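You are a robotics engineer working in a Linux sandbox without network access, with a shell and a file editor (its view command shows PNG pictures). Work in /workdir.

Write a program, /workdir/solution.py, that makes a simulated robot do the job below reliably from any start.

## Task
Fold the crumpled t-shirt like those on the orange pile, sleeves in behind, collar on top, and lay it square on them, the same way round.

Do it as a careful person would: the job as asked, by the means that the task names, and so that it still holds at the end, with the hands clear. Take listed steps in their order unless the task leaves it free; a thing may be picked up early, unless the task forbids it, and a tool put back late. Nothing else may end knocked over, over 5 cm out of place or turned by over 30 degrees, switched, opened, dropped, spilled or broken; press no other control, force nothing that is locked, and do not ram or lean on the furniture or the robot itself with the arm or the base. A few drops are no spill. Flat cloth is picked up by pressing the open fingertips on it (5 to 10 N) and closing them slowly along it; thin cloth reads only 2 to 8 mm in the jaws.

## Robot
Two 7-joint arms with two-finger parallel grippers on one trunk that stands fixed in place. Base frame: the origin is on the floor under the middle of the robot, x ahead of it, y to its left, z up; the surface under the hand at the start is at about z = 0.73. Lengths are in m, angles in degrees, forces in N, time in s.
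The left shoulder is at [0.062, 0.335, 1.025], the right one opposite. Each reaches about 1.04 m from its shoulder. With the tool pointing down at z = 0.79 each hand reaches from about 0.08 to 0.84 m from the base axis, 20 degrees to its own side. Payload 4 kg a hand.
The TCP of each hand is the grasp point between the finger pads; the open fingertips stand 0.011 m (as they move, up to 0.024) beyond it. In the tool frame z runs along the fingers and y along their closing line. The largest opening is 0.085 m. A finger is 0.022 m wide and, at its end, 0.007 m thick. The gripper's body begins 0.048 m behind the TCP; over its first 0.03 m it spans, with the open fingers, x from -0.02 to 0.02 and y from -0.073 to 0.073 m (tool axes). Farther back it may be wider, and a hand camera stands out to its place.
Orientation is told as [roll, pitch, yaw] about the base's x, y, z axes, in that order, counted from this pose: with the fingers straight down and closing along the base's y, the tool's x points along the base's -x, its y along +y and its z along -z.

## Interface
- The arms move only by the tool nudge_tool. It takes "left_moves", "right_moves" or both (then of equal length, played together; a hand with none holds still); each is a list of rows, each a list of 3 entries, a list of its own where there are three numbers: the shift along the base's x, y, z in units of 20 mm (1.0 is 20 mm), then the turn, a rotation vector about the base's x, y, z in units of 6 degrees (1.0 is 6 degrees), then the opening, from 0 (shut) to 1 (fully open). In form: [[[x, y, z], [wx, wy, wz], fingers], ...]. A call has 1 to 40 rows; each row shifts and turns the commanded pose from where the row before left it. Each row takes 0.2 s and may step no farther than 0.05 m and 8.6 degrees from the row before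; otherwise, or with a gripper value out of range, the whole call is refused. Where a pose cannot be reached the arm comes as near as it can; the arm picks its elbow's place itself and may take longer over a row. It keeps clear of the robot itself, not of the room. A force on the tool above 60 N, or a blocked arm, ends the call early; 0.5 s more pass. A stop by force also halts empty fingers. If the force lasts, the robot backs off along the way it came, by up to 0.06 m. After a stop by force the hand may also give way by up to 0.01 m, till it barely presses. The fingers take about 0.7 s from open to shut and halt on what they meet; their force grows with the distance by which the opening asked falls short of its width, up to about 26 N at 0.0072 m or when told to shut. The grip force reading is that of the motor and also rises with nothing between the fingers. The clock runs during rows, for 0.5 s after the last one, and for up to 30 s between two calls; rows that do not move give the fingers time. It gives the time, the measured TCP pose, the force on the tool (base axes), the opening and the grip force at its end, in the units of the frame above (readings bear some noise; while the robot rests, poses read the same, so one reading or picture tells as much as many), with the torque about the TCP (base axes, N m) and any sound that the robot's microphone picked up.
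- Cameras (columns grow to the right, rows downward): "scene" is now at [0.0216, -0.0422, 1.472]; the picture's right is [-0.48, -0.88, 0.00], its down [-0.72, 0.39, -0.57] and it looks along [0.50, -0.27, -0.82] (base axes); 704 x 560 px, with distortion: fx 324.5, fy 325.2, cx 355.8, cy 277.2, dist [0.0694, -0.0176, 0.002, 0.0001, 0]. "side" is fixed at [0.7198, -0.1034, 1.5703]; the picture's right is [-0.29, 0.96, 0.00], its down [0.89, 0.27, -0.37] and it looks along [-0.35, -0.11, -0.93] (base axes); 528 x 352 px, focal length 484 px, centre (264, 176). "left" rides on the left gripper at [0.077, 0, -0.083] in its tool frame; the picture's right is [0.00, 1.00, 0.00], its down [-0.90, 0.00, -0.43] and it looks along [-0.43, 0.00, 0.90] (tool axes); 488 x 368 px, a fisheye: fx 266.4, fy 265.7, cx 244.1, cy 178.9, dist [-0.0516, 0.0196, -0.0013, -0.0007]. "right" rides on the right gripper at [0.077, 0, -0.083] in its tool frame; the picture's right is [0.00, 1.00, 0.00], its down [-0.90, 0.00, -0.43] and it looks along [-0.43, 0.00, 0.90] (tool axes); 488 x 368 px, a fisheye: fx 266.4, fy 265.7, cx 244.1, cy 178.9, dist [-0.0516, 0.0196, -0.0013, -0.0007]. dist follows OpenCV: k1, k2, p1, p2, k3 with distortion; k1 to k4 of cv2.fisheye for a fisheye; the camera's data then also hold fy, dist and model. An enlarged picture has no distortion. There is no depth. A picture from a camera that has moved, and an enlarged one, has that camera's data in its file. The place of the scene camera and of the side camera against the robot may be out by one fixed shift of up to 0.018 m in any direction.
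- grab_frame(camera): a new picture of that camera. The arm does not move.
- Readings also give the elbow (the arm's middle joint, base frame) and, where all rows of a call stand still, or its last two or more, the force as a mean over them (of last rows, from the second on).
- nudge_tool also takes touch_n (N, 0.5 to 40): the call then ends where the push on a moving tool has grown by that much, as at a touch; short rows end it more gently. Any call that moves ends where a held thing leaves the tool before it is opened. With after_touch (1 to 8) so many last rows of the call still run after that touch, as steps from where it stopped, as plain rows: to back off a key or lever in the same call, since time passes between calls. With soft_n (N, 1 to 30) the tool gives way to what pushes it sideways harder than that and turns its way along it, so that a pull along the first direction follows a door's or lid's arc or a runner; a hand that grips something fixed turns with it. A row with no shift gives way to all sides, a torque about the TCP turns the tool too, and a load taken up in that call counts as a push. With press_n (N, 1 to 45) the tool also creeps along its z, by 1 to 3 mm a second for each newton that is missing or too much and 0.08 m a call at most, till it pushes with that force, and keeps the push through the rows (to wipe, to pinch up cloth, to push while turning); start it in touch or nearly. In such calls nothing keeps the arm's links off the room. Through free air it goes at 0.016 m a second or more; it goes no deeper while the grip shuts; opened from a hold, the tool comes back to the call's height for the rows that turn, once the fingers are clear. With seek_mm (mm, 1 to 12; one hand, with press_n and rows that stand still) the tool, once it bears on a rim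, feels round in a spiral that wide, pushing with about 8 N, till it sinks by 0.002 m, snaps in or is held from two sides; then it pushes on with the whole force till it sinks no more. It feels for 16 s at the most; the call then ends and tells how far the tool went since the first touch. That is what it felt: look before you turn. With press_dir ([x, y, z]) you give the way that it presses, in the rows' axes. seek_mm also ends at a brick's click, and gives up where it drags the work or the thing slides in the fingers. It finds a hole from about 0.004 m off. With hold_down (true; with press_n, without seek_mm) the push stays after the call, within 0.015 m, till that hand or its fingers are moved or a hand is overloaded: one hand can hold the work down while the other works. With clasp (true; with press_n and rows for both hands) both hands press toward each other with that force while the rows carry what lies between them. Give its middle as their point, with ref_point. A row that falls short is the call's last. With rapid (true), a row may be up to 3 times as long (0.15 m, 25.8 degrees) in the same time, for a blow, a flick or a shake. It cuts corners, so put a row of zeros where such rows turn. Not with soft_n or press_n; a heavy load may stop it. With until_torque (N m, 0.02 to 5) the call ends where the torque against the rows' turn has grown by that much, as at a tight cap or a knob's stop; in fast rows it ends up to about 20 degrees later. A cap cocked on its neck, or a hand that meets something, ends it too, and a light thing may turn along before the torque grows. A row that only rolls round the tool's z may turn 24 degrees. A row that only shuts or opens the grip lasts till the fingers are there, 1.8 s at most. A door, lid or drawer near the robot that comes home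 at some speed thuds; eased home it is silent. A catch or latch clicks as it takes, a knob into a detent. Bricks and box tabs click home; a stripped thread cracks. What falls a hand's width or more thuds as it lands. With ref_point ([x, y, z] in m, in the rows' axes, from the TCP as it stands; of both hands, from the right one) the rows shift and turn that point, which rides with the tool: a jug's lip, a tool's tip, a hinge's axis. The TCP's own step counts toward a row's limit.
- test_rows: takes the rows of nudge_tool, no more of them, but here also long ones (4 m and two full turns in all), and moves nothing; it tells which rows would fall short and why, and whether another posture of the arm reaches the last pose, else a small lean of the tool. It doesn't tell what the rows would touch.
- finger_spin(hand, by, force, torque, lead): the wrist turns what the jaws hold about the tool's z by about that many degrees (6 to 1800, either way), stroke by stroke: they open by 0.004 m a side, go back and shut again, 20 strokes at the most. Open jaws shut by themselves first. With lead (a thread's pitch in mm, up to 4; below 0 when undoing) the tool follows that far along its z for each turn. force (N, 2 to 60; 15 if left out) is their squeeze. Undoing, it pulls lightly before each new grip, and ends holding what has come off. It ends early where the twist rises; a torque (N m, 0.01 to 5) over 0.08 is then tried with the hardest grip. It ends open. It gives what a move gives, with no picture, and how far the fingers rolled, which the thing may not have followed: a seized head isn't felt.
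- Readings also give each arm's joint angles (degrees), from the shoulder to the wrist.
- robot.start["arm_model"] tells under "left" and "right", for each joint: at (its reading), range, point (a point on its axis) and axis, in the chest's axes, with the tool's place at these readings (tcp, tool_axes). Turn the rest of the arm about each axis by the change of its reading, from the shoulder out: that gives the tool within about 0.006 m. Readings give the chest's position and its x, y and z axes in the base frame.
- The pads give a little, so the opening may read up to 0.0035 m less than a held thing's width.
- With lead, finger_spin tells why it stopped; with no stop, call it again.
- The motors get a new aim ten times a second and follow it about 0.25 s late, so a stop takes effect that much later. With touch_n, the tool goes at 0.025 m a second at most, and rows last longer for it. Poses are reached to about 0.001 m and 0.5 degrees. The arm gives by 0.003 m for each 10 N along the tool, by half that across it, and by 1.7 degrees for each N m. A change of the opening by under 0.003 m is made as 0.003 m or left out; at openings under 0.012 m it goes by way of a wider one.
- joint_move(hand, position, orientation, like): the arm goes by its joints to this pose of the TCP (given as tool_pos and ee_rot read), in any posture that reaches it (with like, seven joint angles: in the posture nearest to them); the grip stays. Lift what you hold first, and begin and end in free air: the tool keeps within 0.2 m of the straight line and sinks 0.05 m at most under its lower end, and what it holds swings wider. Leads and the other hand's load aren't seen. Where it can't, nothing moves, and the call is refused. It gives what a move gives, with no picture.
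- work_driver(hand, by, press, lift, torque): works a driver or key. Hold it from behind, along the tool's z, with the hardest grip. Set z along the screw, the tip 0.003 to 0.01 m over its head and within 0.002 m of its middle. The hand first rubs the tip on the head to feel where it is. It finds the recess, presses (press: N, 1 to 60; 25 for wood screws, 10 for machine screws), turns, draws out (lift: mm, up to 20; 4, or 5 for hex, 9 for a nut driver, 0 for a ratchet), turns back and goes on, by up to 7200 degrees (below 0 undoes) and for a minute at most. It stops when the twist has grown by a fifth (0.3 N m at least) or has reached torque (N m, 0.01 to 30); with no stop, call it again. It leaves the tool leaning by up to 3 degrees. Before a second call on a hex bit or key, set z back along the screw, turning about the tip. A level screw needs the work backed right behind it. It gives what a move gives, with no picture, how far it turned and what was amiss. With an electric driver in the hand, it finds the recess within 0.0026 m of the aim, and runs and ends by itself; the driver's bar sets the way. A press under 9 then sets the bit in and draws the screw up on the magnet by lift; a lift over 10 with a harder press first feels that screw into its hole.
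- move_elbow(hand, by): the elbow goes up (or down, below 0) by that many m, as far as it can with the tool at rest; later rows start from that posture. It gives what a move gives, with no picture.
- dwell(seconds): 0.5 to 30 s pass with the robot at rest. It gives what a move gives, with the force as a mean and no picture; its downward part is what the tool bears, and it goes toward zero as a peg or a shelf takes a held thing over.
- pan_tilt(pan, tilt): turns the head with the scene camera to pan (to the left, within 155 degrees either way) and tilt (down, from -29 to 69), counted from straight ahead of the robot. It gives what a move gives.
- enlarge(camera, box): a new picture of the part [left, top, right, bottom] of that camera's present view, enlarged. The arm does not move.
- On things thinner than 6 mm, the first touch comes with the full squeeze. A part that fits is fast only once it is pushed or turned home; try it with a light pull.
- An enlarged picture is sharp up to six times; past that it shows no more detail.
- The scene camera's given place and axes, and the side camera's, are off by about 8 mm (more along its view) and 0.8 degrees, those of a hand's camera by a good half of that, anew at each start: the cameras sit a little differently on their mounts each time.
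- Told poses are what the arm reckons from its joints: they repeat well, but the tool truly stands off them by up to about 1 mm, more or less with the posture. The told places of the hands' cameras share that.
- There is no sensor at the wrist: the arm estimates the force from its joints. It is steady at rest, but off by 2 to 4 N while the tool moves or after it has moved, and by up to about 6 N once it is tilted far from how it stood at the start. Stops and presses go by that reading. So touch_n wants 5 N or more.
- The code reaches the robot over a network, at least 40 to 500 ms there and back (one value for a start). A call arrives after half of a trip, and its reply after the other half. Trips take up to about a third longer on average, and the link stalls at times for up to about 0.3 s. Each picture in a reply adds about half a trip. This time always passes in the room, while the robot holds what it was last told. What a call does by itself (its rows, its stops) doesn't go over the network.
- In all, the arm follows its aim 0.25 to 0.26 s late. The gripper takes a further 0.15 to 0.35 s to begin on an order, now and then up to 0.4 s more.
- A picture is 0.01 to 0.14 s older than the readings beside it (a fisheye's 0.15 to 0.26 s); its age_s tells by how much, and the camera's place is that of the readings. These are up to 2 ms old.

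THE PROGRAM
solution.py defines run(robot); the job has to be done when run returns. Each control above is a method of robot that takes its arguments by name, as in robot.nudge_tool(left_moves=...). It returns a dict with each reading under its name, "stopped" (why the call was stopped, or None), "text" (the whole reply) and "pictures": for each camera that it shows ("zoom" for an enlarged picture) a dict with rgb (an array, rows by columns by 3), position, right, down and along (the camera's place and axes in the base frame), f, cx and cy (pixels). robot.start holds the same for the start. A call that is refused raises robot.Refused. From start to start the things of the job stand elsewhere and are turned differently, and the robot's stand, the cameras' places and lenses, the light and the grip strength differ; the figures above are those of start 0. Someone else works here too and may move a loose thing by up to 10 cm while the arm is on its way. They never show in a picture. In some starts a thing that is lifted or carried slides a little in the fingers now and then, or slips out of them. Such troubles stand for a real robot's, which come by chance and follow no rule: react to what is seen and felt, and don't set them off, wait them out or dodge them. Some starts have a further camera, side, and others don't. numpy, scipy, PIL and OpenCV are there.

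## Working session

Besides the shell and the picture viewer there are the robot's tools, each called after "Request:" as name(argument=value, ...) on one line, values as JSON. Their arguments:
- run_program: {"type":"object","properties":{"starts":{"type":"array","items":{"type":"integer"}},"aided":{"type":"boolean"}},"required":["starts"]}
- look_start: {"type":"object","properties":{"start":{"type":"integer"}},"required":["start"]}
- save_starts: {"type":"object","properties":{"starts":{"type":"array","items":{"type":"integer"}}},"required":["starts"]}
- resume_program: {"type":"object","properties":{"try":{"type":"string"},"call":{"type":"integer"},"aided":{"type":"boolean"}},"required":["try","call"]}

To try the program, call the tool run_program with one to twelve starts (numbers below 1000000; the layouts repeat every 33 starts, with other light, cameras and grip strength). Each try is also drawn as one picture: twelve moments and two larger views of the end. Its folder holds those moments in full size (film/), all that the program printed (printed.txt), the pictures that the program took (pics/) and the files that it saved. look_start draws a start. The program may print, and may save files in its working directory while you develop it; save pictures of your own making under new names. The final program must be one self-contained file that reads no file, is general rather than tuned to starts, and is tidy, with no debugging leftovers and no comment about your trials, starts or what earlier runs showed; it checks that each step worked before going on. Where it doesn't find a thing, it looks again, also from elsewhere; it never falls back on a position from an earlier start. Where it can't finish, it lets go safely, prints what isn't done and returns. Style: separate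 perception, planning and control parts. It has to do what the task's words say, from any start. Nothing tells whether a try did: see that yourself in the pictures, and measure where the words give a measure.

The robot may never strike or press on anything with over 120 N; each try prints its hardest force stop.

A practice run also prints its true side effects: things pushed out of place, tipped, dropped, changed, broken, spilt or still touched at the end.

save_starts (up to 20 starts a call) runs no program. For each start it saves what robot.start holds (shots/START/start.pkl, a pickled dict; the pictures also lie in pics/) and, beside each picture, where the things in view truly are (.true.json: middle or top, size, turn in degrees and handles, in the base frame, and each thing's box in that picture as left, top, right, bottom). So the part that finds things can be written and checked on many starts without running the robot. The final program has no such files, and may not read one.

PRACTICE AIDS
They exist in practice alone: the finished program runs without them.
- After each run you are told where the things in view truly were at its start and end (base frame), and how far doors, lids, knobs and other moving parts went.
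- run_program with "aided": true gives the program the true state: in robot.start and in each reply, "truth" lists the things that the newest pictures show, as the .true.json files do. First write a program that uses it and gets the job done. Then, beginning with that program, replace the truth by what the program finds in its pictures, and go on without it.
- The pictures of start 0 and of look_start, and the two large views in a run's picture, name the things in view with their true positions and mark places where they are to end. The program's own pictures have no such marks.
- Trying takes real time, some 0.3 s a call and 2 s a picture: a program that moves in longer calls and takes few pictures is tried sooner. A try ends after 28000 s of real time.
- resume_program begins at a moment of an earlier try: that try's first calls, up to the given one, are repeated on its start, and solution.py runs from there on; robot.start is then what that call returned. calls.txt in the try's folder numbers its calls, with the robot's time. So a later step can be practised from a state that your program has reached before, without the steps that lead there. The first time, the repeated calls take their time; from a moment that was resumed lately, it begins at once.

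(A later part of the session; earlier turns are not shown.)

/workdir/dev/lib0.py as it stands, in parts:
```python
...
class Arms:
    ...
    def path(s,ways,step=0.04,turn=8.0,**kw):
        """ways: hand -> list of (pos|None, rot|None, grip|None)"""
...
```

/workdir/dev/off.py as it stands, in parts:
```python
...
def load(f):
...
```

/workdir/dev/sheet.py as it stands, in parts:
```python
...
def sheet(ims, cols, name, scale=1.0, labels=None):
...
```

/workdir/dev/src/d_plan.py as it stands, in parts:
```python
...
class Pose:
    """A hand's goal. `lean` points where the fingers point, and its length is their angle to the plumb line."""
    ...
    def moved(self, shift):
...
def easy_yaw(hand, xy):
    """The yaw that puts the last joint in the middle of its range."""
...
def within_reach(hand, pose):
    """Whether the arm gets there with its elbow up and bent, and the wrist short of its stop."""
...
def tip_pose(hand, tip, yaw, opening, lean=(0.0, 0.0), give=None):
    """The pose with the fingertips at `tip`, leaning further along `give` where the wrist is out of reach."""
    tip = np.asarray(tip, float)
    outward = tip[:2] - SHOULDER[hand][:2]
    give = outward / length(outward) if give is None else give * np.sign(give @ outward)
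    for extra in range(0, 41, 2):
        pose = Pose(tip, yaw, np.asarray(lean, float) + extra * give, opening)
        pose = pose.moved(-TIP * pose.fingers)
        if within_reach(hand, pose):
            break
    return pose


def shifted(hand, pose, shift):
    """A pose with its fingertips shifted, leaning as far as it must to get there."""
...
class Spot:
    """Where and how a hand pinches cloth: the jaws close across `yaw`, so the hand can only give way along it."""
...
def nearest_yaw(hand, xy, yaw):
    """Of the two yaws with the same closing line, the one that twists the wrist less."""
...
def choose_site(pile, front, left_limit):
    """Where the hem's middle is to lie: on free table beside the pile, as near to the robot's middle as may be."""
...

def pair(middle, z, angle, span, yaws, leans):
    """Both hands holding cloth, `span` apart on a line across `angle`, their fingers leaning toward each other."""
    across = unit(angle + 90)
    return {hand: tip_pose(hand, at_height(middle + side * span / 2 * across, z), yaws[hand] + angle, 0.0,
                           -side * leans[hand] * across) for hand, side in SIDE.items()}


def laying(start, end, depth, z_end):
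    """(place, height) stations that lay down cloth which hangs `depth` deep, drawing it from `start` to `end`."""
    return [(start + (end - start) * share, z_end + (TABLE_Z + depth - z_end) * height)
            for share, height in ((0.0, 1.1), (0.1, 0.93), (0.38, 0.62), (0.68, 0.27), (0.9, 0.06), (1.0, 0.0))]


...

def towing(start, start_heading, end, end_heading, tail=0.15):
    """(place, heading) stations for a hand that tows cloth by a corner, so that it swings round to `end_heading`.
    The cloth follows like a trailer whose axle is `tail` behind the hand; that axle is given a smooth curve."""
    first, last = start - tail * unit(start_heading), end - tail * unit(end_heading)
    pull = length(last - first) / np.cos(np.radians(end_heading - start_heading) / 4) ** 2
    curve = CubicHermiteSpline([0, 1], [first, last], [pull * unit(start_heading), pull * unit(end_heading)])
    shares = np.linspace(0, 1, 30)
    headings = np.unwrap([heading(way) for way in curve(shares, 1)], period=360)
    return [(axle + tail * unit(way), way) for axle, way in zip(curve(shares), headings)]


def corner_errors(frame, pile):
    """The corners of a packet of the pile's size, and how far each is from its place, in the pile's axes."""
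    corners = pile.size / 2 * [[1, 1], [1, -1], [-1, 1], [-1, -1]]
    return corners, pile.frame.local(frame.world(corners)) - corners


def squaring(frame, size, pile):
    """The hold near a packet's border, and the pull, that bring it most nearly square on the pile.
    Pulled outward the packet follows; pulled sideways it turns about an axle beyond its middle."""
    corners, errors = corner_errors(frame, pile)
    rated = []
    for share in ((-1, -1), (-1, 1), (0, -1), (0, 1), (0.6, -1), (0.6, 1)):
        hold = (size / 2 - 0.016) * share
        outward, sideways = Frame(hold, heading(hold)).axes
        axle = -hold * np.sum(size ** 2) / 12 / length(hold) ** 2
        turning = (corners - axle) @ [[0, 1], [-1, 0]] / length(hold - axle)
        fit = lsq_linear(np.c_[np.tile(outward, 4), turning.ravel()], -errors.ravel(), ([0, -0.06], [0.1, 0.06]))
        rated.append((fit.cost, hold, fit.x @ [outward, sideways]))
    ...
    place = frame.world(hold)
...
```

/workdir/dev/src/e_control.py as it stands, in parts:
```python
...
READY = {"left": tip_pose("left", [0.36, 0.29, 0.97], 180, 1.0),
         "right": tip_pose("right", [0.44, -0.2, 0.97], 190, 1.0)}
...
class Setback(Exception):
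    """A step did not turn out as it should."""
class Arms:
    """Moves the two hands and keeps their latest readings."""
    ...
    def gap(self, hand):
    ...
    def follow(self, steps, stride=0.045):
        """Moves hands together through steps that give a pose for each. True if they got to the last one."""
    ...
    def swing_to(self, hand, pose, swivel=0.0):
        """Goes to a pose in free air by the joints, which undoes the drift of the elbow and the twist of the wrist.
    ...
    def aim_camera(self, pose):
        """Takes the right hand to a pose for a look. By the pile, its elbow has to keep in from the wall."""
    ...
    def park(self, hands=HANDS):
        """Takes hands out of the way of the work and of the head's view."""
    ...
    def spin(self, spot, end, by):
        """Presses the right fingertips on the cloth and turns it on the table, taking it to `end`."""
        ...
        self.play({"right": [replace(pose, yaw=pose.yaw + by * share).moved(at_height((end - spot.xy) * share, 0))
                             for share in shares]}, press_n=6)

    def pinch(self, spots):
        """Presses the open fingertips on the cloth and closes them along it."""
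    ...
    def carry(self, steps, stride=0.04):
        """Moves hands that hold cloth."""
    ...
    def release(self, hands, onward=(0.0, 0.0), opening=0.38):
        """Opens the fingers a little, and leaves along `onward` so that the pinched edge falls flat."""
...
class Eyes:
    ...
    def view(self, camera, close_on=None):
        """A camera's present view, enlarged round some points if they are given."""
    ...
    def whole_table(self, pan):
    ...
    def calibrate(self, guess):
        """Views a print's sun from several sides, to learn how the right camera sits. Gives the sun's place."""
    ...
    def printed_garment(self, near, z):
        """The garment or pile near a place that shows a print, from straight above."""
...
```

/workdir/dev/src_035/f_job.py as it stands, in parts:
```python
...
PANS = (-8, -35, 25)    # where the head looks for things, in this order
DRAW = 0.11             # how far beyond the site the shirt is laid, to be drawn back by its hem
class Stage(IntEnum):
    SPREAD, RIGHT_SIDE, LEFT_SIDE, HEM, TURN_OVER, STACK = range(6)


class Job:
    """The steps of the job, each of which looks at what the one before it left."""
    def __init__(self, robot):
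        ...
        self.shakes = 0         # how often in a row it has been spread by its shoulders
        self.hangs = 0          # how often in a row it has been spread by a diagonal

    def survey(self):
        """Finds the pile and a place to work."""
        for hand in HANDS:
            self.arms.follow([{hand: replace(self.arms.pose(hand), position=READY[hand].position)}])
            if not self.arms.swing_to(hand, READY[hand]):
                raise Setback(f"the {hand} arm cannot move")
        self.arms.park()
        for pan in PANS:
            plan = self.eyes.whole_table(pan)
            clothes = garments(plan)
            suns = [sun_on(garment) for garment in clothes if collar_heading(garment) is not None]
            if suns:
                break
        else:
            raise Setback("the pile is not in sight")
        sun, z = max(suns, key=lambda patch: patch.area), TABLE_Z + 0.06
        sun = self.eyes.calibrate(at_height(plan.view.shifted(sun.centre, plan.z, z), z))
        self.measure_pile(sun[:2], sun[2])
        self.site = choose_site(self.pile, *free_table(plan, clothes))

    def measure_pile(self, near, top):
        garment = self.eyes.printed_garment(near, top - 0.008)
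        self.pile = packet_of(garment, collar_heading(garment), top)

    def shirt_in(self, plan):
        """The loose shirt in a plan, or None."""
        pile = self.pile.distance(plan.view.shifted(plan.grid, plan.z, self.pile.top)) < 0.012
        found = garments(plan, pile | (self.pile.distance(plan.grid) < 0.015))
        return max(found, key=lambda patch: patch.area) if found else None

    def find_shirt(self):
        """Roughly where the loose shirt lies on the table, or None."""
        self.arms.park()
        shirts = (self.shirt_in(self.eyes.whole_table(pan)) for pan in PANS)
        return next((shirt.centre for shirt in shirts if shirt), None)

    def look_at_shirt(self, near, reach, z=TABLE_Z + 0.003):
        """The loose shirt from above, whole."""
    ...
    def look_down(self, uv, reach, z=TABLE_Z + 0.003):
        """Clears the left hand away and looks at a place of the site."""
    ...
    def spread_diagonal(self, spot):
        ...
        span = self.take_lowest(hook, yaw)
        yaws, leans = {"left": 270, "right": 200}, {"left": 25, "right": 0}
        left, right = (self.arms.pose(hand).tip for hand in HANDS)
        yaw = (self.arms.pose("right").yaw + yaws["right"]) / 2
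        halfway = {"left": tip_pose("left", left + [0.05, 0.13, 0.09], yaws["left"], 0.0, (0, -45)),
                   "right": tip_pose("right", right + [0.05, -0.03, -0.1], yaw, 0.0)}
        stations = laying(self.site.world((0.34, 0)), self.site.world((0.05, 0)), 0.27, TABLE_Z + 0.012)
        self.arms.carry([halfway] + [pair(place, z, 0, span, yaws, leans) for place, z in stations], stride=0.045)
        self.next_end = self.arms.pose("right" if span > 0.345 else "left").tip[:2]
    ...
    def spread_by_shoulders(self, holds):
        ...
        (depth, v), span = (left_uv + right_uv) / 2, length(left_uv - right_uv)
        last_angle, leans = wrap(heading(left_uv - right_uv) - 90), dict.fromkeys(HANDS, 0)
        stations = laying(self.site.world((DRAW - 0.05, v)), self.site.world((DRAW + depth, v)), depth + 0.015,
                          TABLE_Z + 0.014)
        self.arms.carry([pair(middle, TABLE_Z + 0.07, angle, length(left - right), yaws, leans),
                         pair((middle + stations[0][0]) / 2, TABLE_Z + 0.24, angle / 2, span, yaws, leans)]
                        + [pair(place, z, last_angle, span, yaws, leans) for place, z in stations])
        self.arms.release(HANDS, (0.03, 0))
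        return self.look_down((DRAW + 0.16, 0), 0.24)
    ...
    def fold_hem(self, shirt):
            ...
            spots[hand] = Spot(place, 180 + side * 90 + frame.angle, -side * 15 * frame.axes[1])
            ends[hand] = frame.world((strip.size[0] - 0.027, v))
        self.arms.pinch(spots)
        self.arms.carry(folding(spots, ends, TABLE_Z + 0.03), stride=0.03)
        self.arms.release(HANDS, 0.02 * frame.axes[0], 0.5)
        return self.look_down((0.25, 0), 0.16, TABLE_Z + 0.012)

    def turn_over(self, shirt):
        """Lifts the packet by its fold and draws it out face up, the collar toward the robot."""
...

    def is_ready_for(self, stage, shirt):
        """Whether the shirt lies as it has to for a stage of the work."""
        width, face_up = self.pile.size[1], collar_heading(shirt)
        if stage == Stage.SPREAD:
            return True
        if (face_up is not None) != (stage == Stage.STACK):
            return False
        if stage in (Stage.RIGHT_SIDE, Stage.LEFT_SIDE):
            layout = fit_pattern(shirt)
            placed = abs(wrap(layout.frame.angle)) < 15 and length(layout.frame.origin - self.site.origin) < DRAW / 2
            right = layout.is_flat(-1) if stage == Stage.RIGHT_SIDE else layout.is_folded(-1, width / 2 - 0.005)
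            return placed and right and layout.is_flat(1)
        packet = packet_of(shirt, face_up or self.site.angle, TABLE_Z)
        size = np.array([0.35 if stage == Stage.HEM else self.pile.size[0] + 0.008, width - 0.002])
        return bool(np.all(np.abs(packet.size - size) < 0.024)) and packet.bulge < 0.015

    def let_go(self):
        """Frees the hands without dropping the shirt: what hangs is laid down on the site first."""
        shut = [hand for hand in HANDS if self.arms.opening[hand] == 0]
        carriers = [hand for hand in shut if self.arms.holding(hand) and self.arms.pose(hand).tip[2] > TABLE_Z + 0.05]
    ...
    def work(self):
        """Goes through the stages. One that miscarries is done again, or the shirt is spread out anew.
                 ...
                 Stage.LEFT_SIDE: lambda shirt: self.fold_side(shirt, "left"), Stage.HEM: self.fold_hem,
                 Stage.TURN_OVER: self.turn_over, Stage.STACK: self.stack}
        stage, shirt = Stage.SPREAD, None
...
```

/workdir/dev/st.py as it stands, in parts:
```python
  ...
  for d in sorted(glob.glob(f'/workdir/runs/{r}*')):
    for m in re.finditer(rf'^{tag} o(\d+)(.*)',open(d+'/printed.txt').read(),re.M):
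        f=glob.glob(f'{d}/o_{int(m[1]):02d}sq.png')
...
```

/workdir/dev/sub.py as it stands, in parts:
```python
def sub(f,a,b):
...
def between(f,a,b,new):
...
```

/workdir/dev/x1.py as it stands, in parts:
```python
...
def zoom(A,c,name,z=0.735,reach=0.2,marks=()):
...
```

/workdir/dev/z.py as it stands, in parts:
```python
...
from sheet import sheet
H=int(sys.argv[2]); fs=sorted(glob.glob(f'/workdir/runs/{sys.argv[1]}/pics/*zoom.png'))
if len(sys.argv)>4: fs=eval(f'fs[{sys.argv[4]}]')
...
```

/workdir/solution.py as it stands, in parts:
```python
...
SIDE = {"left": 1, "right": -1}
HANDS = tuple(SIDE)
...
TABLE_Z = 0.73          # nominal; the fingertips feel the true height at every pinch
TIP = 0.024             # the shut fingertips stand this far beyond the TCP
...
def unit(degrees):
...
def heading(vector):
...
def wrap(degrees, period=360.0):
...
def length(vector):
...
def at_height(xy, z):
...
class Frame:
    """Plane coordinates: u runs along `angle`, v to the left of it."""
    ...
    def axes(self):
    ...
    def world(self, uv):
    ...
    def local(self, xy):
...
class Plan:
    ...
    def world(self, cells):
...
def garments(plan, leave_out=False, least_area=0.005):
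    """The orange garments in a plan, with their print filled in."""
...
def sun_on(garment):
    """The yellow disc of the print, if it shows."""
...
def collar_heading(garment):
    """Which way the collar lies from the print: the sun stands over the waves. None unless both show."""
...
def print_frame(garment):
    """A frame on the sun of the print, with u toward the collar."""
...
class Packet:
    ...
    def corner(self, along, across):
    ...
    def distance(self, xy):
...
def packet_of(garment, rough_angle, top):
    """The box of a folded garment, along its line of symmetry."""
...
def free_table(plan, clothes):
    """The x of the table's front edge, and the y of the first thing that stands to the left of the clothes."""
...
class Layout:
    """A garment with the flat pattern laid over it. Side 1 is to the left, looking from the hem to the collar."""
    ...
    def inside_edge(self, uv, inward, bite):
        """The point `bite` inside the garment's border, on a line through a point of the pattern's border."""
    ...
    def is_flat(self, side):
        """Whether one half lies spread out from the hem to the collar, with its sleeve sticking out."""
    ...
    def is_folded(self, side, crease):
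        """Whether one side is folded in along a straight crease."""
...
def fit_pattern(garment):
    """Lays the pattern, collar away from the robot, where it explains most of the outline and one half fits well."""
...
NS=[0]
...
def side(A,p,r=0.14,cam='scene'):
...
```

View /workdir/dev/v/a.png

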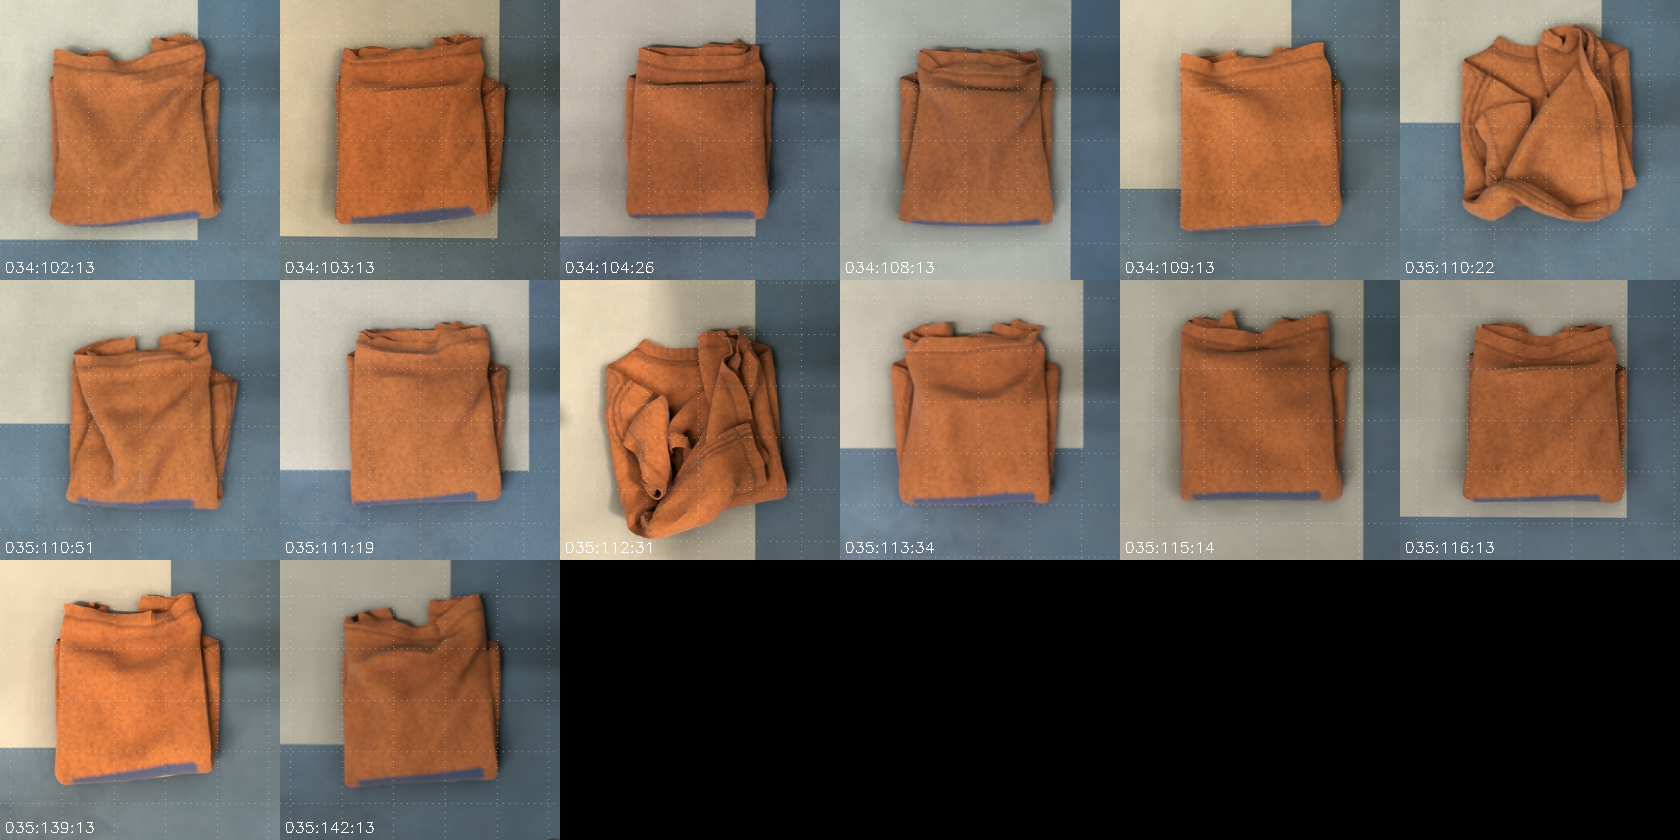

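```bash
cd /workdir
python3 - <<'E'
exec(open('dev/sub.py').read())
f='d_plan.py'
sub(f,'''    for extra in range(0, 41, 2):
        pose = Pose(tip, yaw, np.asarray(lean, float) + extra * give, opening)
        pose = pose.moved(-TIP * pose.fingers)
''','''    for extra in range(0, 41, 2):
        pose = Pose(tip, yaw, np.asarray(lean, float) + extra * give, opening)
        pose = pose.moved(-TIP * pose.fingers)
''')
between(f,'def pair(','def laying(','''def pair(frame, z, span, grips):
    """Both hands holding cloth, `span` apart on a frame's v axis. `grips` has each one's yaw and lean in the frame."""
    return {hand: tip_pose(hand, at_height(frame.world((0, SIDE[hand] * span / 2)), z), yaw + frame.angle, 0.0,
                           lean @ frame.axes) for hand, (yaw, lean) in grips.items()}


''')
between(f,'def towing(','def corner_errors(','''def stacking(packet, pile, span):
    """The way over the pile for hands that hold a packet by its collar end, and how far short of its place
    it has to be laid for the left hand to reach."""
    grips = {"left": (105, (24, -30)), "right": (90, (0, -13))}
    depth, start = packet.size[0] - 0.04, -packet.size[0] / 2
    stations = [(start + depth * along, pile.top + 0.022 + (depth - 0.022) * up) for along, up in
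                ((-0.04, 1.4), (-0.04, 1.0), (0.15, 0.82), (0.42, 0.55), (0.72, 0.24), (0.92, 0.08), (1.02, 0.0))]
    away = unit(easy_yaw("left", pile.corner(1, 1)) - 180)
    for short in np.arange(0, 0.1, 0.004):
        steps = [pair(Frame(pile.frame.world((u, 0)) - short * away, pile.frame.angle), z, span, grips)
                 for u, z in stations]
        if within_reach("left", steps[-1]["left"]):
            break
    return steps, short * away


''')
between(f,'def squaring(',None,'')
f='f_job.py'
sub(f,'SPREAD, RIGHT_SIDE, LEFT_SIDE, HEM, TURN_OVER, STACK = range(6)','SPREAD, RIGHT_SIDE, LEFT_SIDE, HEM, TURN, STACK = range(6)')
sub(f,'''        yaws, leans = {"left": 270, "right": 200}, {"left": 25, "right": 0}
        left, right = (self.arms.pose(hand).tip for hand in HANDS)
        yaw = (self.arms.pose("right").yaw + yaws["right"]) / 2
        halfway = {"left": tip_pose("left", left + [0.05, 0.13, 0.09], yaws["left"], 0.0, (0, -45)),
''','''        grips = {"left": (270, (0, -25)), "right": (200, (0, 0))}
        left, right = (self.arms.pose(hand).tip for hand in HANDS)
        yaw = (self.arms.pose("right").yaw + 200) / 2
        halfway = {"left": tip_pose("left", left + [0.05, 0.13, 0.09], 270, 0.0, (0, -45)),
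''')
sub(f,'[pair(place, z, 0, span, yaws, leans) for place, z in stations], stride=0.045)','[pair(Frame(place, 0), z, span, grips) for place, z in stations], stride=0.045)')
sub(f,'''        last_angle, leans = wrap(heading(left_uv - right_uv) - 90), dict.fromkeys(HANDS, 0)
''','''        last_angle, grips = wrap(heading(left_uv - right_uv) - 90), {hand: (yaws[hand], (0, 0)) for hand in HANDS}
''')
sub(f,'''        self.arms.carry([pair(middle, TABLE_Z + 0.07, angle, length(left - right), yaws, leans),
                         pair((middle + stations[0][0]) / 2, TABLE_Z + 0.24, angle / 2, span, yaws, leans)]
                        + [pair(place, z, last_angle, span, yaws, leans) for place, z in stations])
''','''        self.arms.carry([pair(Frame(middle, angle), TABLE_Z + 0.07, length(left - right), grips),
                         pair(Frame((middle + stations[0][0]) / 2, angle / 2), TABLE_Z + 0.24, span, grips)]
                        + [pair(Frame(place, last_angle), z, span, grips) for place, z in stations])
''')
sub(f,'ends[hand] = frame.world((strip.size[0] - 0.027, v))','ends[hand] = frame.world((strip.size[0] - 0.06, v))')
sub(f,'''        self.arms.release(HANDS, 0.02 * frame.axes[0], 0.5)
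''','''        self.arms.release(HANDS, 0.02 * frame.axes[0], 0.5)
        self.facing = frame.angle
''')
sub(f,'''        self.hangs = 0          # how often in a row it has been spread by a diagonal
''','''        self.hangs = 0          # how often in a row it has been spread by a diagonal
        self.facing = 0.0       # about where the collar end of the folded shirt points
''')
between(f,'    def turn_over(','    def is_ready_for(','''    def turn_round(self, shirt):
        """Spins the packet on the table until its collar end is toward the robot."""
        packet = packet_of(shirt, self.facing, TABLE_Z)
        by, hub = wrap(270 - packet.frame.angle) - 90, np.array([0.045 - packet.size[0] / 2, 0])
        place, end = packet.frame.world(hub), self.site.world((0.22, 0) - hub)
        yaw = nearest_yaw("right", place, packet.frame.angle + by / 2) - by / 2
        self.arms.spin(Spot(place, yaw, opening=1.0), end, by)
        self.facing = packet.frame.angle + by
        return self.look_down((0.22, 0), 0.16, TABLE_Z + 0.012)

    def stack(self, shirt):
        """Lifts the packet by its collar end and lays it on the pile, face up."""
        packet = packet_of(shirt, self.facing, TABLE_Z)
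        self.measure_pile(self.pile.frame.origin, self.pile.top)
        self.arms.aim_camera(READY["right"])
        layout = Layout(shirt, Frame(packet.corner(1, 0), wrap(packet.frame.angle - 180)))
        span, grips = max(packet.size[1] - 0.04, 0.108), {"left": (90, (5, -25)), "right": (90, (5, 8))}
        left, right = (layout.inside_edge((0, side * span / 2), np.array([1.0, 0]), 0.013) for side in (1, -1))
        frame = Frame((left + right) / 2, layout.frame.angle)
        self.arms.pinch({hand: Spot(place, yaw + frame.angle, lean @ frame.axes, 0.45)
                         for place, (hand, (yaw, lean)) in zip((left, right), grips.items())})
        self.arms.carry([pair(Frame(frame.world((u, 0)), frame.angle), TABLE_Z + z, span, grips) for u, z in
                         ((0, 0.03), (0.01, 0.08), (0.03, 0.13), (0.06, 0.18), (0.06, 0.26))], stride=0.03)
        self.hung()
        steps, rest = stacking(packet, self.pile, span)
        self.arms.carry(steps, stride=[0.04] + [0.025] * (len(steps) - 1))
        onward = 0.02 * self.pile.frame.axes[0]
        if length(rest) > 0.005:
            self.arms.release(["left"], opening=0.55)
            self.arms.carry([{"right": shifted("right", steps[-1]["right"], at_height(rest, 0))}], stride=0.015)
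            self.arms.release(["right"], onward, 0.55)
        else:
            self.arms.release(HANDS, onward, 0.55)
        self.arms.park(["left"])
        self.inspect()

    def hung(self):
        pass

    def inspect(self):
        pass

''')
between(f,'    def is_ready_for(','    def let_go(','''    def is_ready_for(self, stage, shirt):
        """Whether the shirt lies as it has to for a stage of the work."""
        width = self.pile.size[1]
        if stage == Stage.SPREAD:
            return True
        if collar_heading(shirt) is not None:
            return False
        if stage in (Stage.RIGHT_SIDE, Stage.LEFT_SIDE):
            layout = fit_pattern(shirt)
            placed = abs(wrap(layout.frame.angle)) < 15 and length(layout.frame.origin - self.site.origin) < DRAW / 2
            right = layout.is_flat(-1) if stage == Stage.RIGHT_SIDE else layout.is_folded(-1, width / 2 - 0.005)
            return placed and right and layout.is_flat(1)
        packet = packet_of(shirt, self.site.angle if stage == Stage.HEM else self.facing, TABLE_Z)
        size = np.array([0.35 if stage == Stage.HEM else self.pile.size[0] + 0.012, width - 0.002])
        if stage == Stage.STACK and abs(wrap(packet.frame.angle - 180)) > 22:
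            return False
        return bool(np.all(np.abs(packet.size - size) < 0.024)) and packet.bulge < 0.015

''')
sub(f,'Stage.TURN_OVER: self.turn_over','Stage.TURN: self.turn_round')
sub('e_control.py','''for share in shares]}, press_n=6)

    def pinch''','''for share in shares]}, press_n=4.5)

    def pinch''')
# survey
between(f,'    def survey(','    def shirt_in(','''    def survey(self):
        """Finds the pile and a place to work."""
        for hand in HANDS:
            self.arms.follow([{hand: replace(self.arms.pose(hand), position=READY[hand].position)}])
            if not self.arms.swing_to(hand, READY[hand]):
                raise Setback(f"the {hand} arm cannot move")
        self.arms.park()
        for pan in PANS:
            plan = self.eyes.whole_table(pan)
            clothes = garments(plan)
            for garment in sorted(clothes, key=lambda patch: (collar_heading(patch) is None, patch.centre[1])):
                if self.learn_pile(plan.view.shifted(garment.centre, plan.z, TABLE_Z + 0.04)):
                    self.site = choose_site(self.pile, *free_table(plan, clothes))
                    return
            self.arms.park()
        raise Setback("the pile is not in sight")

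    def learn_pile(self, near):
        """Looks closely at what lies at a place. If it is the pile, measures it and returns True."""
        z = TABLE_Z + 0.06
        try:
            sun = sun_on(self.eyes.printed_garment(near, z))
            sun = self.eyes.calibrate(at_height(sun.centre, z))
            self.measure_pile(sun[:2], sun[2])
        except Setback as reason:
            print(f"Looking further, as {reason}.")
            return False
        return True

    def measure_pile(self, near, top):
        garment = self.eyes.printed_garment(near, top - 0.008)
        pile = packet_of(garment, collar_heading(garment), top)
        if pile.bulge > 0.015 or garment.area < 0.8 * pile.size.prod():
            raise Setback("no neat pile shows")
        self.pile = pile

''')
E
cat > dev/e6.py <<'E'
def trace(name):
    f=getattr(Job,name)
    def g(self,*a,**k):
        n=NS[0]; extra=''
        if name in('fold_hem','turn_round','stack'):
            p=packet_of(a[0],0 if name=='fold_hem' else self.facing,0.74); extra=f'{p.frame.angle:.0f} {(p.size*1000).round().astype(int)} b{p.bulge*1000:.0f}'
        print(f"{name.split('_')[-1]} o{n} t={self.arms.reading['time_s']:.0f} {extra}",flush=True); return f(self,*a,**k)
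    setattr(Job,name,g)
for n in ('spread_diagonal','spread_by_shoulders','draw_by_hem','fold_side','fold_hem','turn_round','stack'): trace(n)
_gr=Arms.grasp
def gr(self,*a):
    ok=_gr(self,*a)
    if not ok: print('   missed')
    return ok
Arms.grasp=gr
def hung(self):
    A=self.arms; print('   gaps',A.gap('left'),A.gap('right')); side(A,A.pose('left').tip+[0,-0.06,-0.09],0.15)
Job.hung=hung
def inspect(self):
    P=self.pile
    try:
        g=self.eyes.printed_garment(P.frame.origin,P.top+0.015); f=print_frame(g); f0=print_frame(P.garment)
        print(f"final o{NS[0]} off {(f0.local(f.origin)*1000).round().astype(int)} {wrap(f.angle-f0.angle):.1f} over {P.distance(g.points).max()*1000:.0f}")
    except Setback as e: print(f'final o{NS[0]}',e)
Job.inspect=inspect
MOST_STEPS=16
E
sh dev/mk.sh dev/e6.py dev/g_run.py; python3 -m pyflakes solution.py 2>/dev/null | head; python3 -c "import ast;ast.parse(open('solution.py').read())"
python3 - <<'E'
import json,glob
for s in range(33):
    d=json.load(open(glob.glob(f'/workdir/shots/{s}/pics/*scene.true.json')[0]))
    print(s,max([t['centre'] for t in (d if isinstance(d,list) else d['things']) if 'folded' in t['name']],key=lambda c:c[2])[:2],end='; ')
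E
```

```text
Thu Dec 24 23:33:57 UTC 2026
0 [0.61, -0.436]; 1 [0.66, -0.336]; 2 [0.56, -0.386]; 3 [0.61, -0.386]; 4 [0.61, -0.436]; 5 [0.61, -0.386]; 6 [0.66, -0.536]; 7 [0.66, -0.336]; 8 [0.56, -0.536]; 9 [0.56, -0.436]; 10 [0.66, -0.336]; 11 [0.71, -0.386]; 12 [0.66, -0.436]; 13 [0.56, -0.386]; 14 [0.71, -0.436]; 15 [0.56, -0.436]; 16 [0.56, -0.436]; 17 [0.61, -0.486]; 18 [0.66, -0.386]; 19 [0.61, -0.336]; 20 [0.71, -0.386]; 21 [0.56, -0.536]; 22 [0.61, -0.336]; 23 [0.56, -0.486]; 24 [0.56, -0.336]; 25 [0.61, -0.486]; 26 [0.71, -0.536]; 27 [0.71, -0.386]; 28 [0.66, -0.486]; 29 [0.66, -0.436]; 30 [0.61, -0.436]; 31 [0.61, -0.436]; 32 [0.56, -0.486]; 
```

Request:
run_program(starts=[158,138,156,151,146,140,134,150])

```text
start 158: the program ran to its end; ended at 384 s after 136 calls; force stops 0; side effects: none; picture: runs/041_start158/film.png
truly, at the start (base frame, m): crumpled t-shirt middle [0.704, -0.288, 0.75], its own corners (two of the hem, then the upper outer ends) [[0.786, -0.369, 0.732], [0.674, -0.322, 0.731], [0.688, -0.224, 0.731], [0.783, -0.277, 0.737]], the middle of its top edge [0.735, -0.324, 0.742], 26% lying open; red peg middle [0.62, 0.187, 0.774], turned -90.0 degrees; folded orange t-shirt middle [0.71, -0.536, 0.78], turned -90.0 degrees; folded orange t-shirt middle [0.716, -0.531, 0.76], turned -89.0 degrees; red peg middle [0.66, 0.187, 0.774], turned -90.0 degrees; folded orange t-shirt middle [0.708, -0.54, 0.74], turned -91.0 degrees
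truly, at the end (base frame, m): crumpled t-shirt middle [0.648, -0.531, 0.775], its own corners (two of the hem, then the upper outer ends) [[0.743, -0.505, 0.809], [0.76, -0.552, 0.819], [0.544, -0.525, 0.732], [0.589, -0.554, 0.761]], the middle of its top edge [0.603, -0.604, 0.736], 40% lying open; safety goggles middle [0.2, 0.73, 0.757], turned -80.0 degrees; red peg middle [0.62, 0.187, 0.774], turned -90.0 degrees
diagonal o6 t=78 
shoulders o10 t=146 
hem o11 t=183 
side o12 t=206 
side o13 t=235 
hem o14 t=270 0 [357 152] b9
round o15 t=304 -0 [171 154] b4
stack o16 t=326 -172 [175 154] b5
   gaps 0.0039 0.0039
final o18 no print shows on the pile
The shirt lies folded on the pile.

start 138: the program ran to its end; ended at 374 s after 158 calls; force stops 0; side effects: none; picture: runs/041_start138/film.png
truly, at the start (base frame, m): crumpled t-shirt middle [0.654, -0.254, 0.75], its own corners (two of the hem, then the upper outer ends) [[0.74, -0.329, 0.732], [0.625, -0.289, 0.731], [0.634, -0.191, 0.731], [0.731, -0.238, 0.737]], the middle of its top edge [0.687, -0.287, 0.742], 26% lying open; red peg middle [0.57, 0.187, 0.774], turned -90.0 degrees; red peg middle [0.61, 0.187, 0.774], turned -90.0 degrees; red peg middle [0.65, 0.187, 0.774], turned -90.0 degrees; red peg middle [0.69, 0.187, 0.774], turned -90.0 degrees; folded orange t-shirt middle [0.66, -0.536, 0.78], turned -90.0 degrees; red peg middle [0.73, 0.187, 0.774], turned -90.0 degrees; folded orange t-shirt middle [0.665, -0.532, 0.76], turned -89.0 degrees; red peg middle [0.77, 0.187, 0.774], turned -90.0 degrees; folded orange t-shirt middle [0.658, -0.54, 0.74], turned -91.0 degrees
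truly, at the end (base frame, m): crumpled t-shirt middle [0.618, -0.491, 0.772], its own corners (two of the hem, then the upper outer ends) [[0.727, -0.527, 0.811], [0.7, -0.586, 0.816], [0.487, -0.555, 0.731], [0.667, -0.435, 0.762]], the middle of its top edge [0.601, -0.396, 0.731], 48% lying open; red peg middle [0.57, 0.187, 0.774], turned -90.0 degrees; red peg middle [0.61, 0.187, 0.774], turned -90.0 degrees
diagonal o6 t=68 
diagonal o10 t=120 
shoulders o14 t=168 
hem o15 t=209 
side o16 t=226 
side o17 t=255 
hem o18 t=282 4 [352 153] b8
round o19 t=308 -1 [174 154] b2
stack o20 t=327 -171 [175 156] b2
   gaps 0.0045 0.0033
final o22 no print shows on the pile
The shirt lies folded on the pile.

start 156: the program ran to its end; ended at 374 s after 140 calls; force stops 0; side effects: none; picture: runs/041_start156/film.png
truly, at the start (base frame, m): crumpled t-shirt middle [0.523, -0.087, 0.75], its own corners (two of the hem, then the upper outer ends) [[0.571, -0.191, 0.732], [0.483, -0.107, 0.731], [0.531, -0.021, 0.731], [0.601, -0.105, 0.737]], the middle of its top edge [0.539, -0.131, 0.742], 26% lying open; folded orange t-shirt middle [0.56, -0.336, 0.78], turned -90.0 degrees; folded orange t-shirt middle [0.566, -0.331, 0.76], turned -89.0 degrees; folded orange t-shirt middle [0.558, -0.34, 0.74], turned -91.0 degrees; red peg middle [0.47, 0.387, 0.774], turned -90.0 degrees; red peg middle [0.51, 0.387, 0.774], turned -90.0 degrees; red peg middle [0.55, 0.387, 0.774], turned -90.0 degrees; red peg middle [0.59, 0.387, 0.774], turned -90.0 degrees; red peg middle [0.63, 0.387, 0.774], turned -90.0 degrees
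truly, at the end (base frame, m): crumpled t-shirt middle [0.536, -0.313, 0.806], its own corners (two of the hem, then the upper outer ends) [[0.622, -0.31, 0.812], [0.628, -0.372, 0.807], [0.522, -0.323, 0.795], [0.513, -0.327, 0.824]], the middle of its top edge [0.582, -0.324, 0.814], 29% lying open; red peg middle [0.47, 0.387, 0.774], turned -90.0 degrees; red peg middle [0.51, 0.387, 0.774], turned -90.0 degrees; folded orange t-shirt middle [0.56, -0.336, 0.78], turned -90.0 degrees; red peg middle [0.55, 0.387, 0.774], turned -90.0 degrees; folded orange t-shirt middle [0.566, -0.331, 0.76], turned -89.0 degrees; folded orange t-shirt middle [0.558, -0.34, 0.74], turned -91.0 degrees; red peg middle [0.59, 0.387, 0.774], turned -90.0 degrees; red peg middle [0.63, 0.387, 0.774], turned -90.0 degrees; red peg middle [0.67, 0.387, 0.774], turned -90.0 degrees
diagonal o5 t=72 
   missed
shoulders o12 t=160 
hem o13 t=196 
side o14 t=215 
side o15 t=241 
hem o16 t=268 1 [353 156] b3
round o17 t=303 -2 [179 157] b1
stack o18 t=325 -173 [179 156] b2
   gaps 0.0027 0.0036
final o20 off [-38  54] -40.5 over 37
The shirt lies folded on the pile.

start 151: the program ran to its end; ended at 308 s after 134 calls; force stops 0; side effects: none; picture: runs/041_start151/film.png
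truly, at the start (base frame, m): crumpled t-shirt middle [0.591, -0.086, 0.75], its own corners (two of the hem, then the upper outer ends) [[0.665, -0.173, 0.732], [0.557, -0.116, 0.731], [0.58, -0.02, 0.731], [0.67, -0.081, 0.737]], the middle of its top edge [0.618, -0.123, 0.742], 27% lying open; folded orange t-shirt middle [0.61, -0.336, 0.78], turned -90.0 degrees; folded orange t-shirt middle [0.616, -0.331, 0.76], turned -89.0 degrees; folded orange t-shirt middle [0.608, -0.34, 0.74], turned -91.0 degrees; red peg middle [0.52, 0.387, 0.774], turned -90.0 degrees; red peg middle [0.56, 0.387, 0.774], turned -90.0 degrees; red peg middle [0.6, 0.387, 0.774], turned -90.0 degrees; red peg middle [0.64, 0.387, 0.774], turned -90.0 degrees
truly, at the end (base frame, m): crumpled t-shirt middle [0.59, -0.341, 0.808], its own corners (two of the hem, then the upper outer ends) [[0.672, -0.329, 0.805], [0.667, -0.357, 0.81], [0.595, -0.369, 0.816], [0.571, -0.324, 0.798]], the middle of its top edge [0.646, -0.336, 0.808], 26% lying open; red peg middle [0.52, 0.387, 0.774], turned -90.0 degrees; red peg middle [0.56, 0.387, 0.774], turned -90.0 degrees; folded orange t-shirt middle [0.61, -0.336, 0.78], turned -90.0 degrees; red peg middle [0.6, 0.387, 0.774], turned -90.0 degrees; folded orange t-shirt middle [0.616, -0.331, 0.76], turned -89.0 degrees; folded orange t-shirt middle [0.608, -0.34, 0.74], turned -91.0 degrees; red peg middle [0.64, 0.387, 0.774], turned -90.0 degrees; red peg middle [0.68, 0.387, 0.774], turned -90.0 degrees
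diagonal o6 t=66 
shoulders o10 t=116 
hem o11 t=150 
side o12 t=165 
side o13 t=189 
hem o14 t=214 2 [350 145] b9
round o15 t=244 0 [175 148] b2
stack o16 t=263 -173 [174 148] b2
   gaps 0.0036 0.004
final o18 off [-34 -26] 13.6 over 15
The shirt lies folded on the pile.

start 146: the program ran to its end; ended at 340 s after 131 calls; force stops 0; side effects: none; picture: runs/041_start146/film.png
truly, at the start (base frame, m): crumpled t-shirt middle [0.634, -0.18, 0.75], its own corners (two of the hem, then the upper outer ends) [[0.714, -0.262, 0.732], [0.603, -0.213, 0.731], [0.619, -0.115, 0.731], [0.713, -0.17, 0.737]], the middle of its top edge [0.664, -0.216, 0.742], 26% lying open; folded orange t-shirt middle [0.71, -0.436, 0.78], turned -90.0 degrees; folded orange t-shirt middle [0.715, -0.432, 0.76], turned -89.0 degrees; folded orange t-shirt middle [0.708, -0.44, 0.74], turned -91.0 degrees; red peg middle [0.62, 0.287, 0.774], turned -90.0 degrees
truly, at the end (base frame, m): crumpled t-shirt middle [0.675, -0.478, 0.801], its own corners (two of the hem, then the upper outer ends) [[0.733, -0.389, 0.811], [0.755, -0.457, 0.808], [0.664, -0.464, 0.812], [0.629, -0.488, 0.82]], the middle of its top edge [0.672, -0.554, 0.793], 29% lying open; red peg middle [0.62, 0.287, 0.774], turned -90.0 degrees; red peg middle [0.66, 0.287, 0.774], turned -90.0 degrees
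diagonal o5 t=69 
shoulders o9 t=119 
hem o10 t=152 
side o11 t=170 
side o12 t=202 
hem o13 t=236 5 [356 151] b10
round o14 t=266 2 [171 154] b2
stack o15 t=288 -170 [172 155] b3
   gaps 0.007 0.0039
final o17 no print shows on the pile
The shirt lies folded on the pile.

start 140: the program ran to its end; ended at 363 s after 134 calls; force stops 0; side effects: none; picture: runs/041_start140/film.png
truly, at the start (base frame, m): crumpled t-shirt middle [0.571, -0.248, 0.75], its own corners (two of the hem, then the upper outer ends) [[0.612, -0.355, 0.732], [0.529, -0.265, 0.731], [0.583, -0.182, 0.731], [0.647, -0.27, 0.737]], the middle of its top edge [0.584, -0.293, 0.742], 26% lying open; folded orange t-shirt middle [0.56, -0.536, 0.78], turned -90.0 degrees; folded orange t-shirt middle [0.566, -0.531, 0.76], turned -89.0 degrees; folded orange t-shirt middle [0.558, -0.54, 0.74], turned -91.0 degrees; red peg middle [0.47, 0.187, 0.774], turned -90.0 degrees; red peg middle [0.51, 0.187, 0.774], turned -90.0 degrees; red peg middle [0.55, 0.187, 0.774], turned -90.0 degrees; red peg middle [0.59, 0.187, 0.774], turned -90.0 degrees; red peg middle [0.63, 0.187, 0.774], turned -90.0 degrees
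truly, at the end (base frame, m): crumpled t-shirt middle [0.517, -0.486, 0.784], its own corners (two of the hem, then the upper outer ends) [[0.612, -0.484, 0.821], [0.592, -0.596, 0.819], [0.421, -0.485, 0.731], [0.471, -0.437, 0.75]], the middle of its top edge [0.448, -0.412, 0.732], 36% lying open; red peg middle [0.47, 0.187, 0.774], turned -90.0 degrees; red peg middle [0.51, 0.187, 0.774], turned -90.0 degrees; red peg middle [0.55, 0.187, 0.774], turned -90.0 degrees; folded orange t-shirt middle [0.56, -0.536, 0.78], turned -90.0 degrees; folded orange t-shirt middle [0.566, -0.531, 0.76], turned -89.0 degrees; folded orange t-shirt middle [0.558, -0.54, 0.74], turned -91.0 degrees; red peg middle [0.59, 0.187, 0.774], turned -90.0 degrees; red peg middle [0.63, 0.187, 0.774], turned -90.0 degrees
diagonal o6 t=79 
shoulders o10 t=137 
hem o11 t=169 
side o12 t=188 
side o13 t=222 
hem o14 t=254 3 [360 154] b11
round o15 t=287 0 [175 158] b2
stack o16 t=308 -176 [177 159] b2
   gaps 0.0039 0.0035
final o18 no print shows on the pile
The shirt lies folded on the pile.

start 134: the program ran to its end; ended at 320 s after 131 calls; force stops 0; side effects: none; picture: runs/041_start134/film.png
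truly, at the start (base frame, m): crumpled t-shirt middle [0.513, -0.11, 0.75], its own corners (two of the hem, then the upper outer ends) [[0.577, -0.205, 0.732], [0.477, -0.136, 0.731], [0.511, -0.043, 0.731], [0.593, -0.115, 0.737]], the middle of its top edge [0.536, -0.151, 0.742], 26% lying open; folded orange t-shirt middle [0.56, -0.386, 0.78], turned -90.0 degrees; folded orange t-shirt middle [0.566, -0.381, 0.76], turned -89.0 degrees; folded orange t-shirt middle [0.558, -0.39, 0.74], turned -91.0 degrees; red peg middle [0.47, 0.337, 0.774], turned -90.0 degrees; red peg middle [0.51, 0.337, 0.774], turned -90.0 degrees; red peg middle [0.55, 0.337, 0.774], turned -90.0 degrees; red peg middle [0.59, 0.337, 0.774], turned -90.0 degrees; red peg middle [0.63, 0.337, 0.774], turned -90.0 degrees; red peg middle [0.67, 0.337, 0.774], turned -90.0 degrees
truly, at the end (base frame, m): crumpled t-shirt middle [0.557, -0.387, 0.806], its own corners (two of the hem, then the upper outer ends) [[0.657, -0.376, 0.809], [0.627, -0.413, 0.803], [0.557, -0.366, 0.798], [0.549, -0.413, 0.813]], the middle of its top edge [0.623, -0.388, 0.803], 26% lying open; red peg middle [0.47, 0.337, 0.774], turned -90.0 degrees; red peg middle [0.51, 0.337, 0.774], turned -90.0 degrees; red peg middle [0.55, 0.337, 0.774], turned -90.0 degrees; folded orange t-shirt middle [0.56, -0.386, 0.78], turned -90.0 degrees; folded orange t-shirt middle [0.566, -0.381, 0.76], turned -89.0 degrees; folded orange t-shirt middle [0.558, -0.39, 0.74], turned -91.0 degrees; red peg middle [0.59, 0.337, 0.774], turned -90.0 degrees; red peg middle [0.63, 0.337, 0.774], turned -90.0 degrees; red peg middle [0.67, 0.337, 0.774], turned -90.0 degrees
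diagonal o5 t=66 
shoulders o9 t=116 
hem o10 t=150 
side o11 t=166 
side o12 t=198 
hem o13 t=226 4 [357 151] b10
round o14 t=257 0 [177 156] b3
stack o15 t=277 -173 [177 158] b1
   gaps 0.0036 0.0036
final o17 off [-5 -6] -0.6 over 17
The shirt lies folded on the pile.

start 150: the program ran to its end; ended at 664 s after 244 calls; force stops 0; side effects: none; picture: runs/041_start150/film.png
truly, at the start (base frame, m): crumpled t-shirt middle [0.599, -0.108, 0.75], its own corners (two of the hem, then the upper outer ends) [[0.633, -0.218, 0.732], [0.556, -0.123, 0.731], [0.616, -0.044, 0.731], [0.674, -0.136, 0.737]], the middle of its top edge [0.609, -0.154, 0.742], 26% lying open; red peg middle [0.57, 0.337, 0.774], turned -90.0 degrees; red peg middle [0.61, 0.337, 0.774], turned -90.0 degrees; folded orange t-shirt middle [0.66, -0.386, 0.78], turned -90.0 degrees; red peg middle [0.65, 0.337, 0.774], turned -90.0 degrees; folded orange t-shirt middle [0.666, -0.381, 0.76], turned -89.0 degrees; red peg middle [0.69, 0.337, 0.774], turned -90.0 degrees; folded orange t-shirt middle [0.658, -0.39, 0.74], turned -91.0 degrees; red peg middle [0.73, 0.337, 0.774], turned -90.0 degrees; red peg middle [0.77, 0.337, 0.774], turned -90.0 degrees
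truly, at the end (base frame, m): crumpled t-shirt middle [0.582, -0.006, 0.742], its own corners (two of the hem, then the upper outer ends) [[0.495, -0.001, 0.734], [0.501, -0.039, 0.735], [0.566, -0.027, 0.75], [0.584, 0.004, 0.743]], the middle of its top edge [0.5, -0.021, 0.732], 27% lying open; red peg middle [0.57, 0.337, 0.774], turned -90.0 degrees; red peg middle [0.61, 0.337, 0.774], turned -90.0 degrees; red peg middle [0.65, 0.337, 0.774], turned -90.0 degrees; folded orange t-shirt middle [0.66, -0.386, 0.78], turned -90.0 degrees; folded orange t-shirt middle [0.666, -0.381, 0.76], turned -89.0 degrees; folded orange t-shirt middle [0.658, -0.39, 0.74], turned -91.0 degrees
diagonal o5 t=67 
shoulders o9 t=127 
shoulders o10 t=166 
diagonal o11 t=205 
shoulders o15 t=270 
diagonal o16 t=304 
shoulders o20 t=367 
shoulders o21 t=404 
hem o22 t=436 
diagonal o23 t=454 
shoulders o27 t=505 
hem o28 t=538 
side o29 t=556 
side o30 t=580 
hem o31 t=604 2 [342 148] b5
round o32 t=637 1 [168 149] b2
Not done: the shirt does not lie folded on the pile.
```

```bash
cd /workdir; cat > dev/end.py <<'E'
# end.py run size n : per start: look before 'round', before 'stack', the hanging zoom, the final look
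import sys,glob,cv2,re,json,numpy as np
sys.path.insert(0,'/workdir/dev')
from sheet import sheet
size=int(sys.argv[2]); ims=[]; tags=sys.argv[4].split(',')
def fit(im):
    s=size/max(im.shape[:2]); im=cv2.resize(im,None,fx=s,fy=s,interpolation=cv2.INTER_AREA)
    return cv2.copyMakeBorder(im,0,size-im.shape[0],0,size-im.shape[1],0)
for d in sorted(glob.glob(f'/workdir/runs/{sys.argv[1]}_*')):
    if len(sys.argv)>5 and d.split('start')[1] not in sys.argv[5:]: continue
    t=open(d+'/printed.txt').read()
    if not re.search('^final',t,re.M): continue
    for tag in tags:
        if tag=='hung':
            zs=[f for f in sorted(glob.glob(d+'/pics/*zoom.png')) if json.load(open(f[:-3]+'json'))['position'][2]>1.4]
            im=cv2.imread(zs[-1])[...,::-1] if zs else np.zeros((9,9,3),np.uint8)
        else:
            n=re.findall(rf'^{tag} o(\d+)',t,re.M)[-1]
            im=cv2.imread(glob.glob(f'{d}/o_{int(n):02d}*.png')[0])[...,::-1][50:-50,50:-50]
        im=fit(im); cv2.putText(im,d.split('start')[1],(4,size-8),0,0.5,(255,255,255),1); ims.append(im)
sheet(ims,int(sys.argv[3]),'/workdir/dev/v/a.png',1)
E
python3 dev/end.py 041 235 8 round,stack,hung,final
```

```text
(no output)
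```

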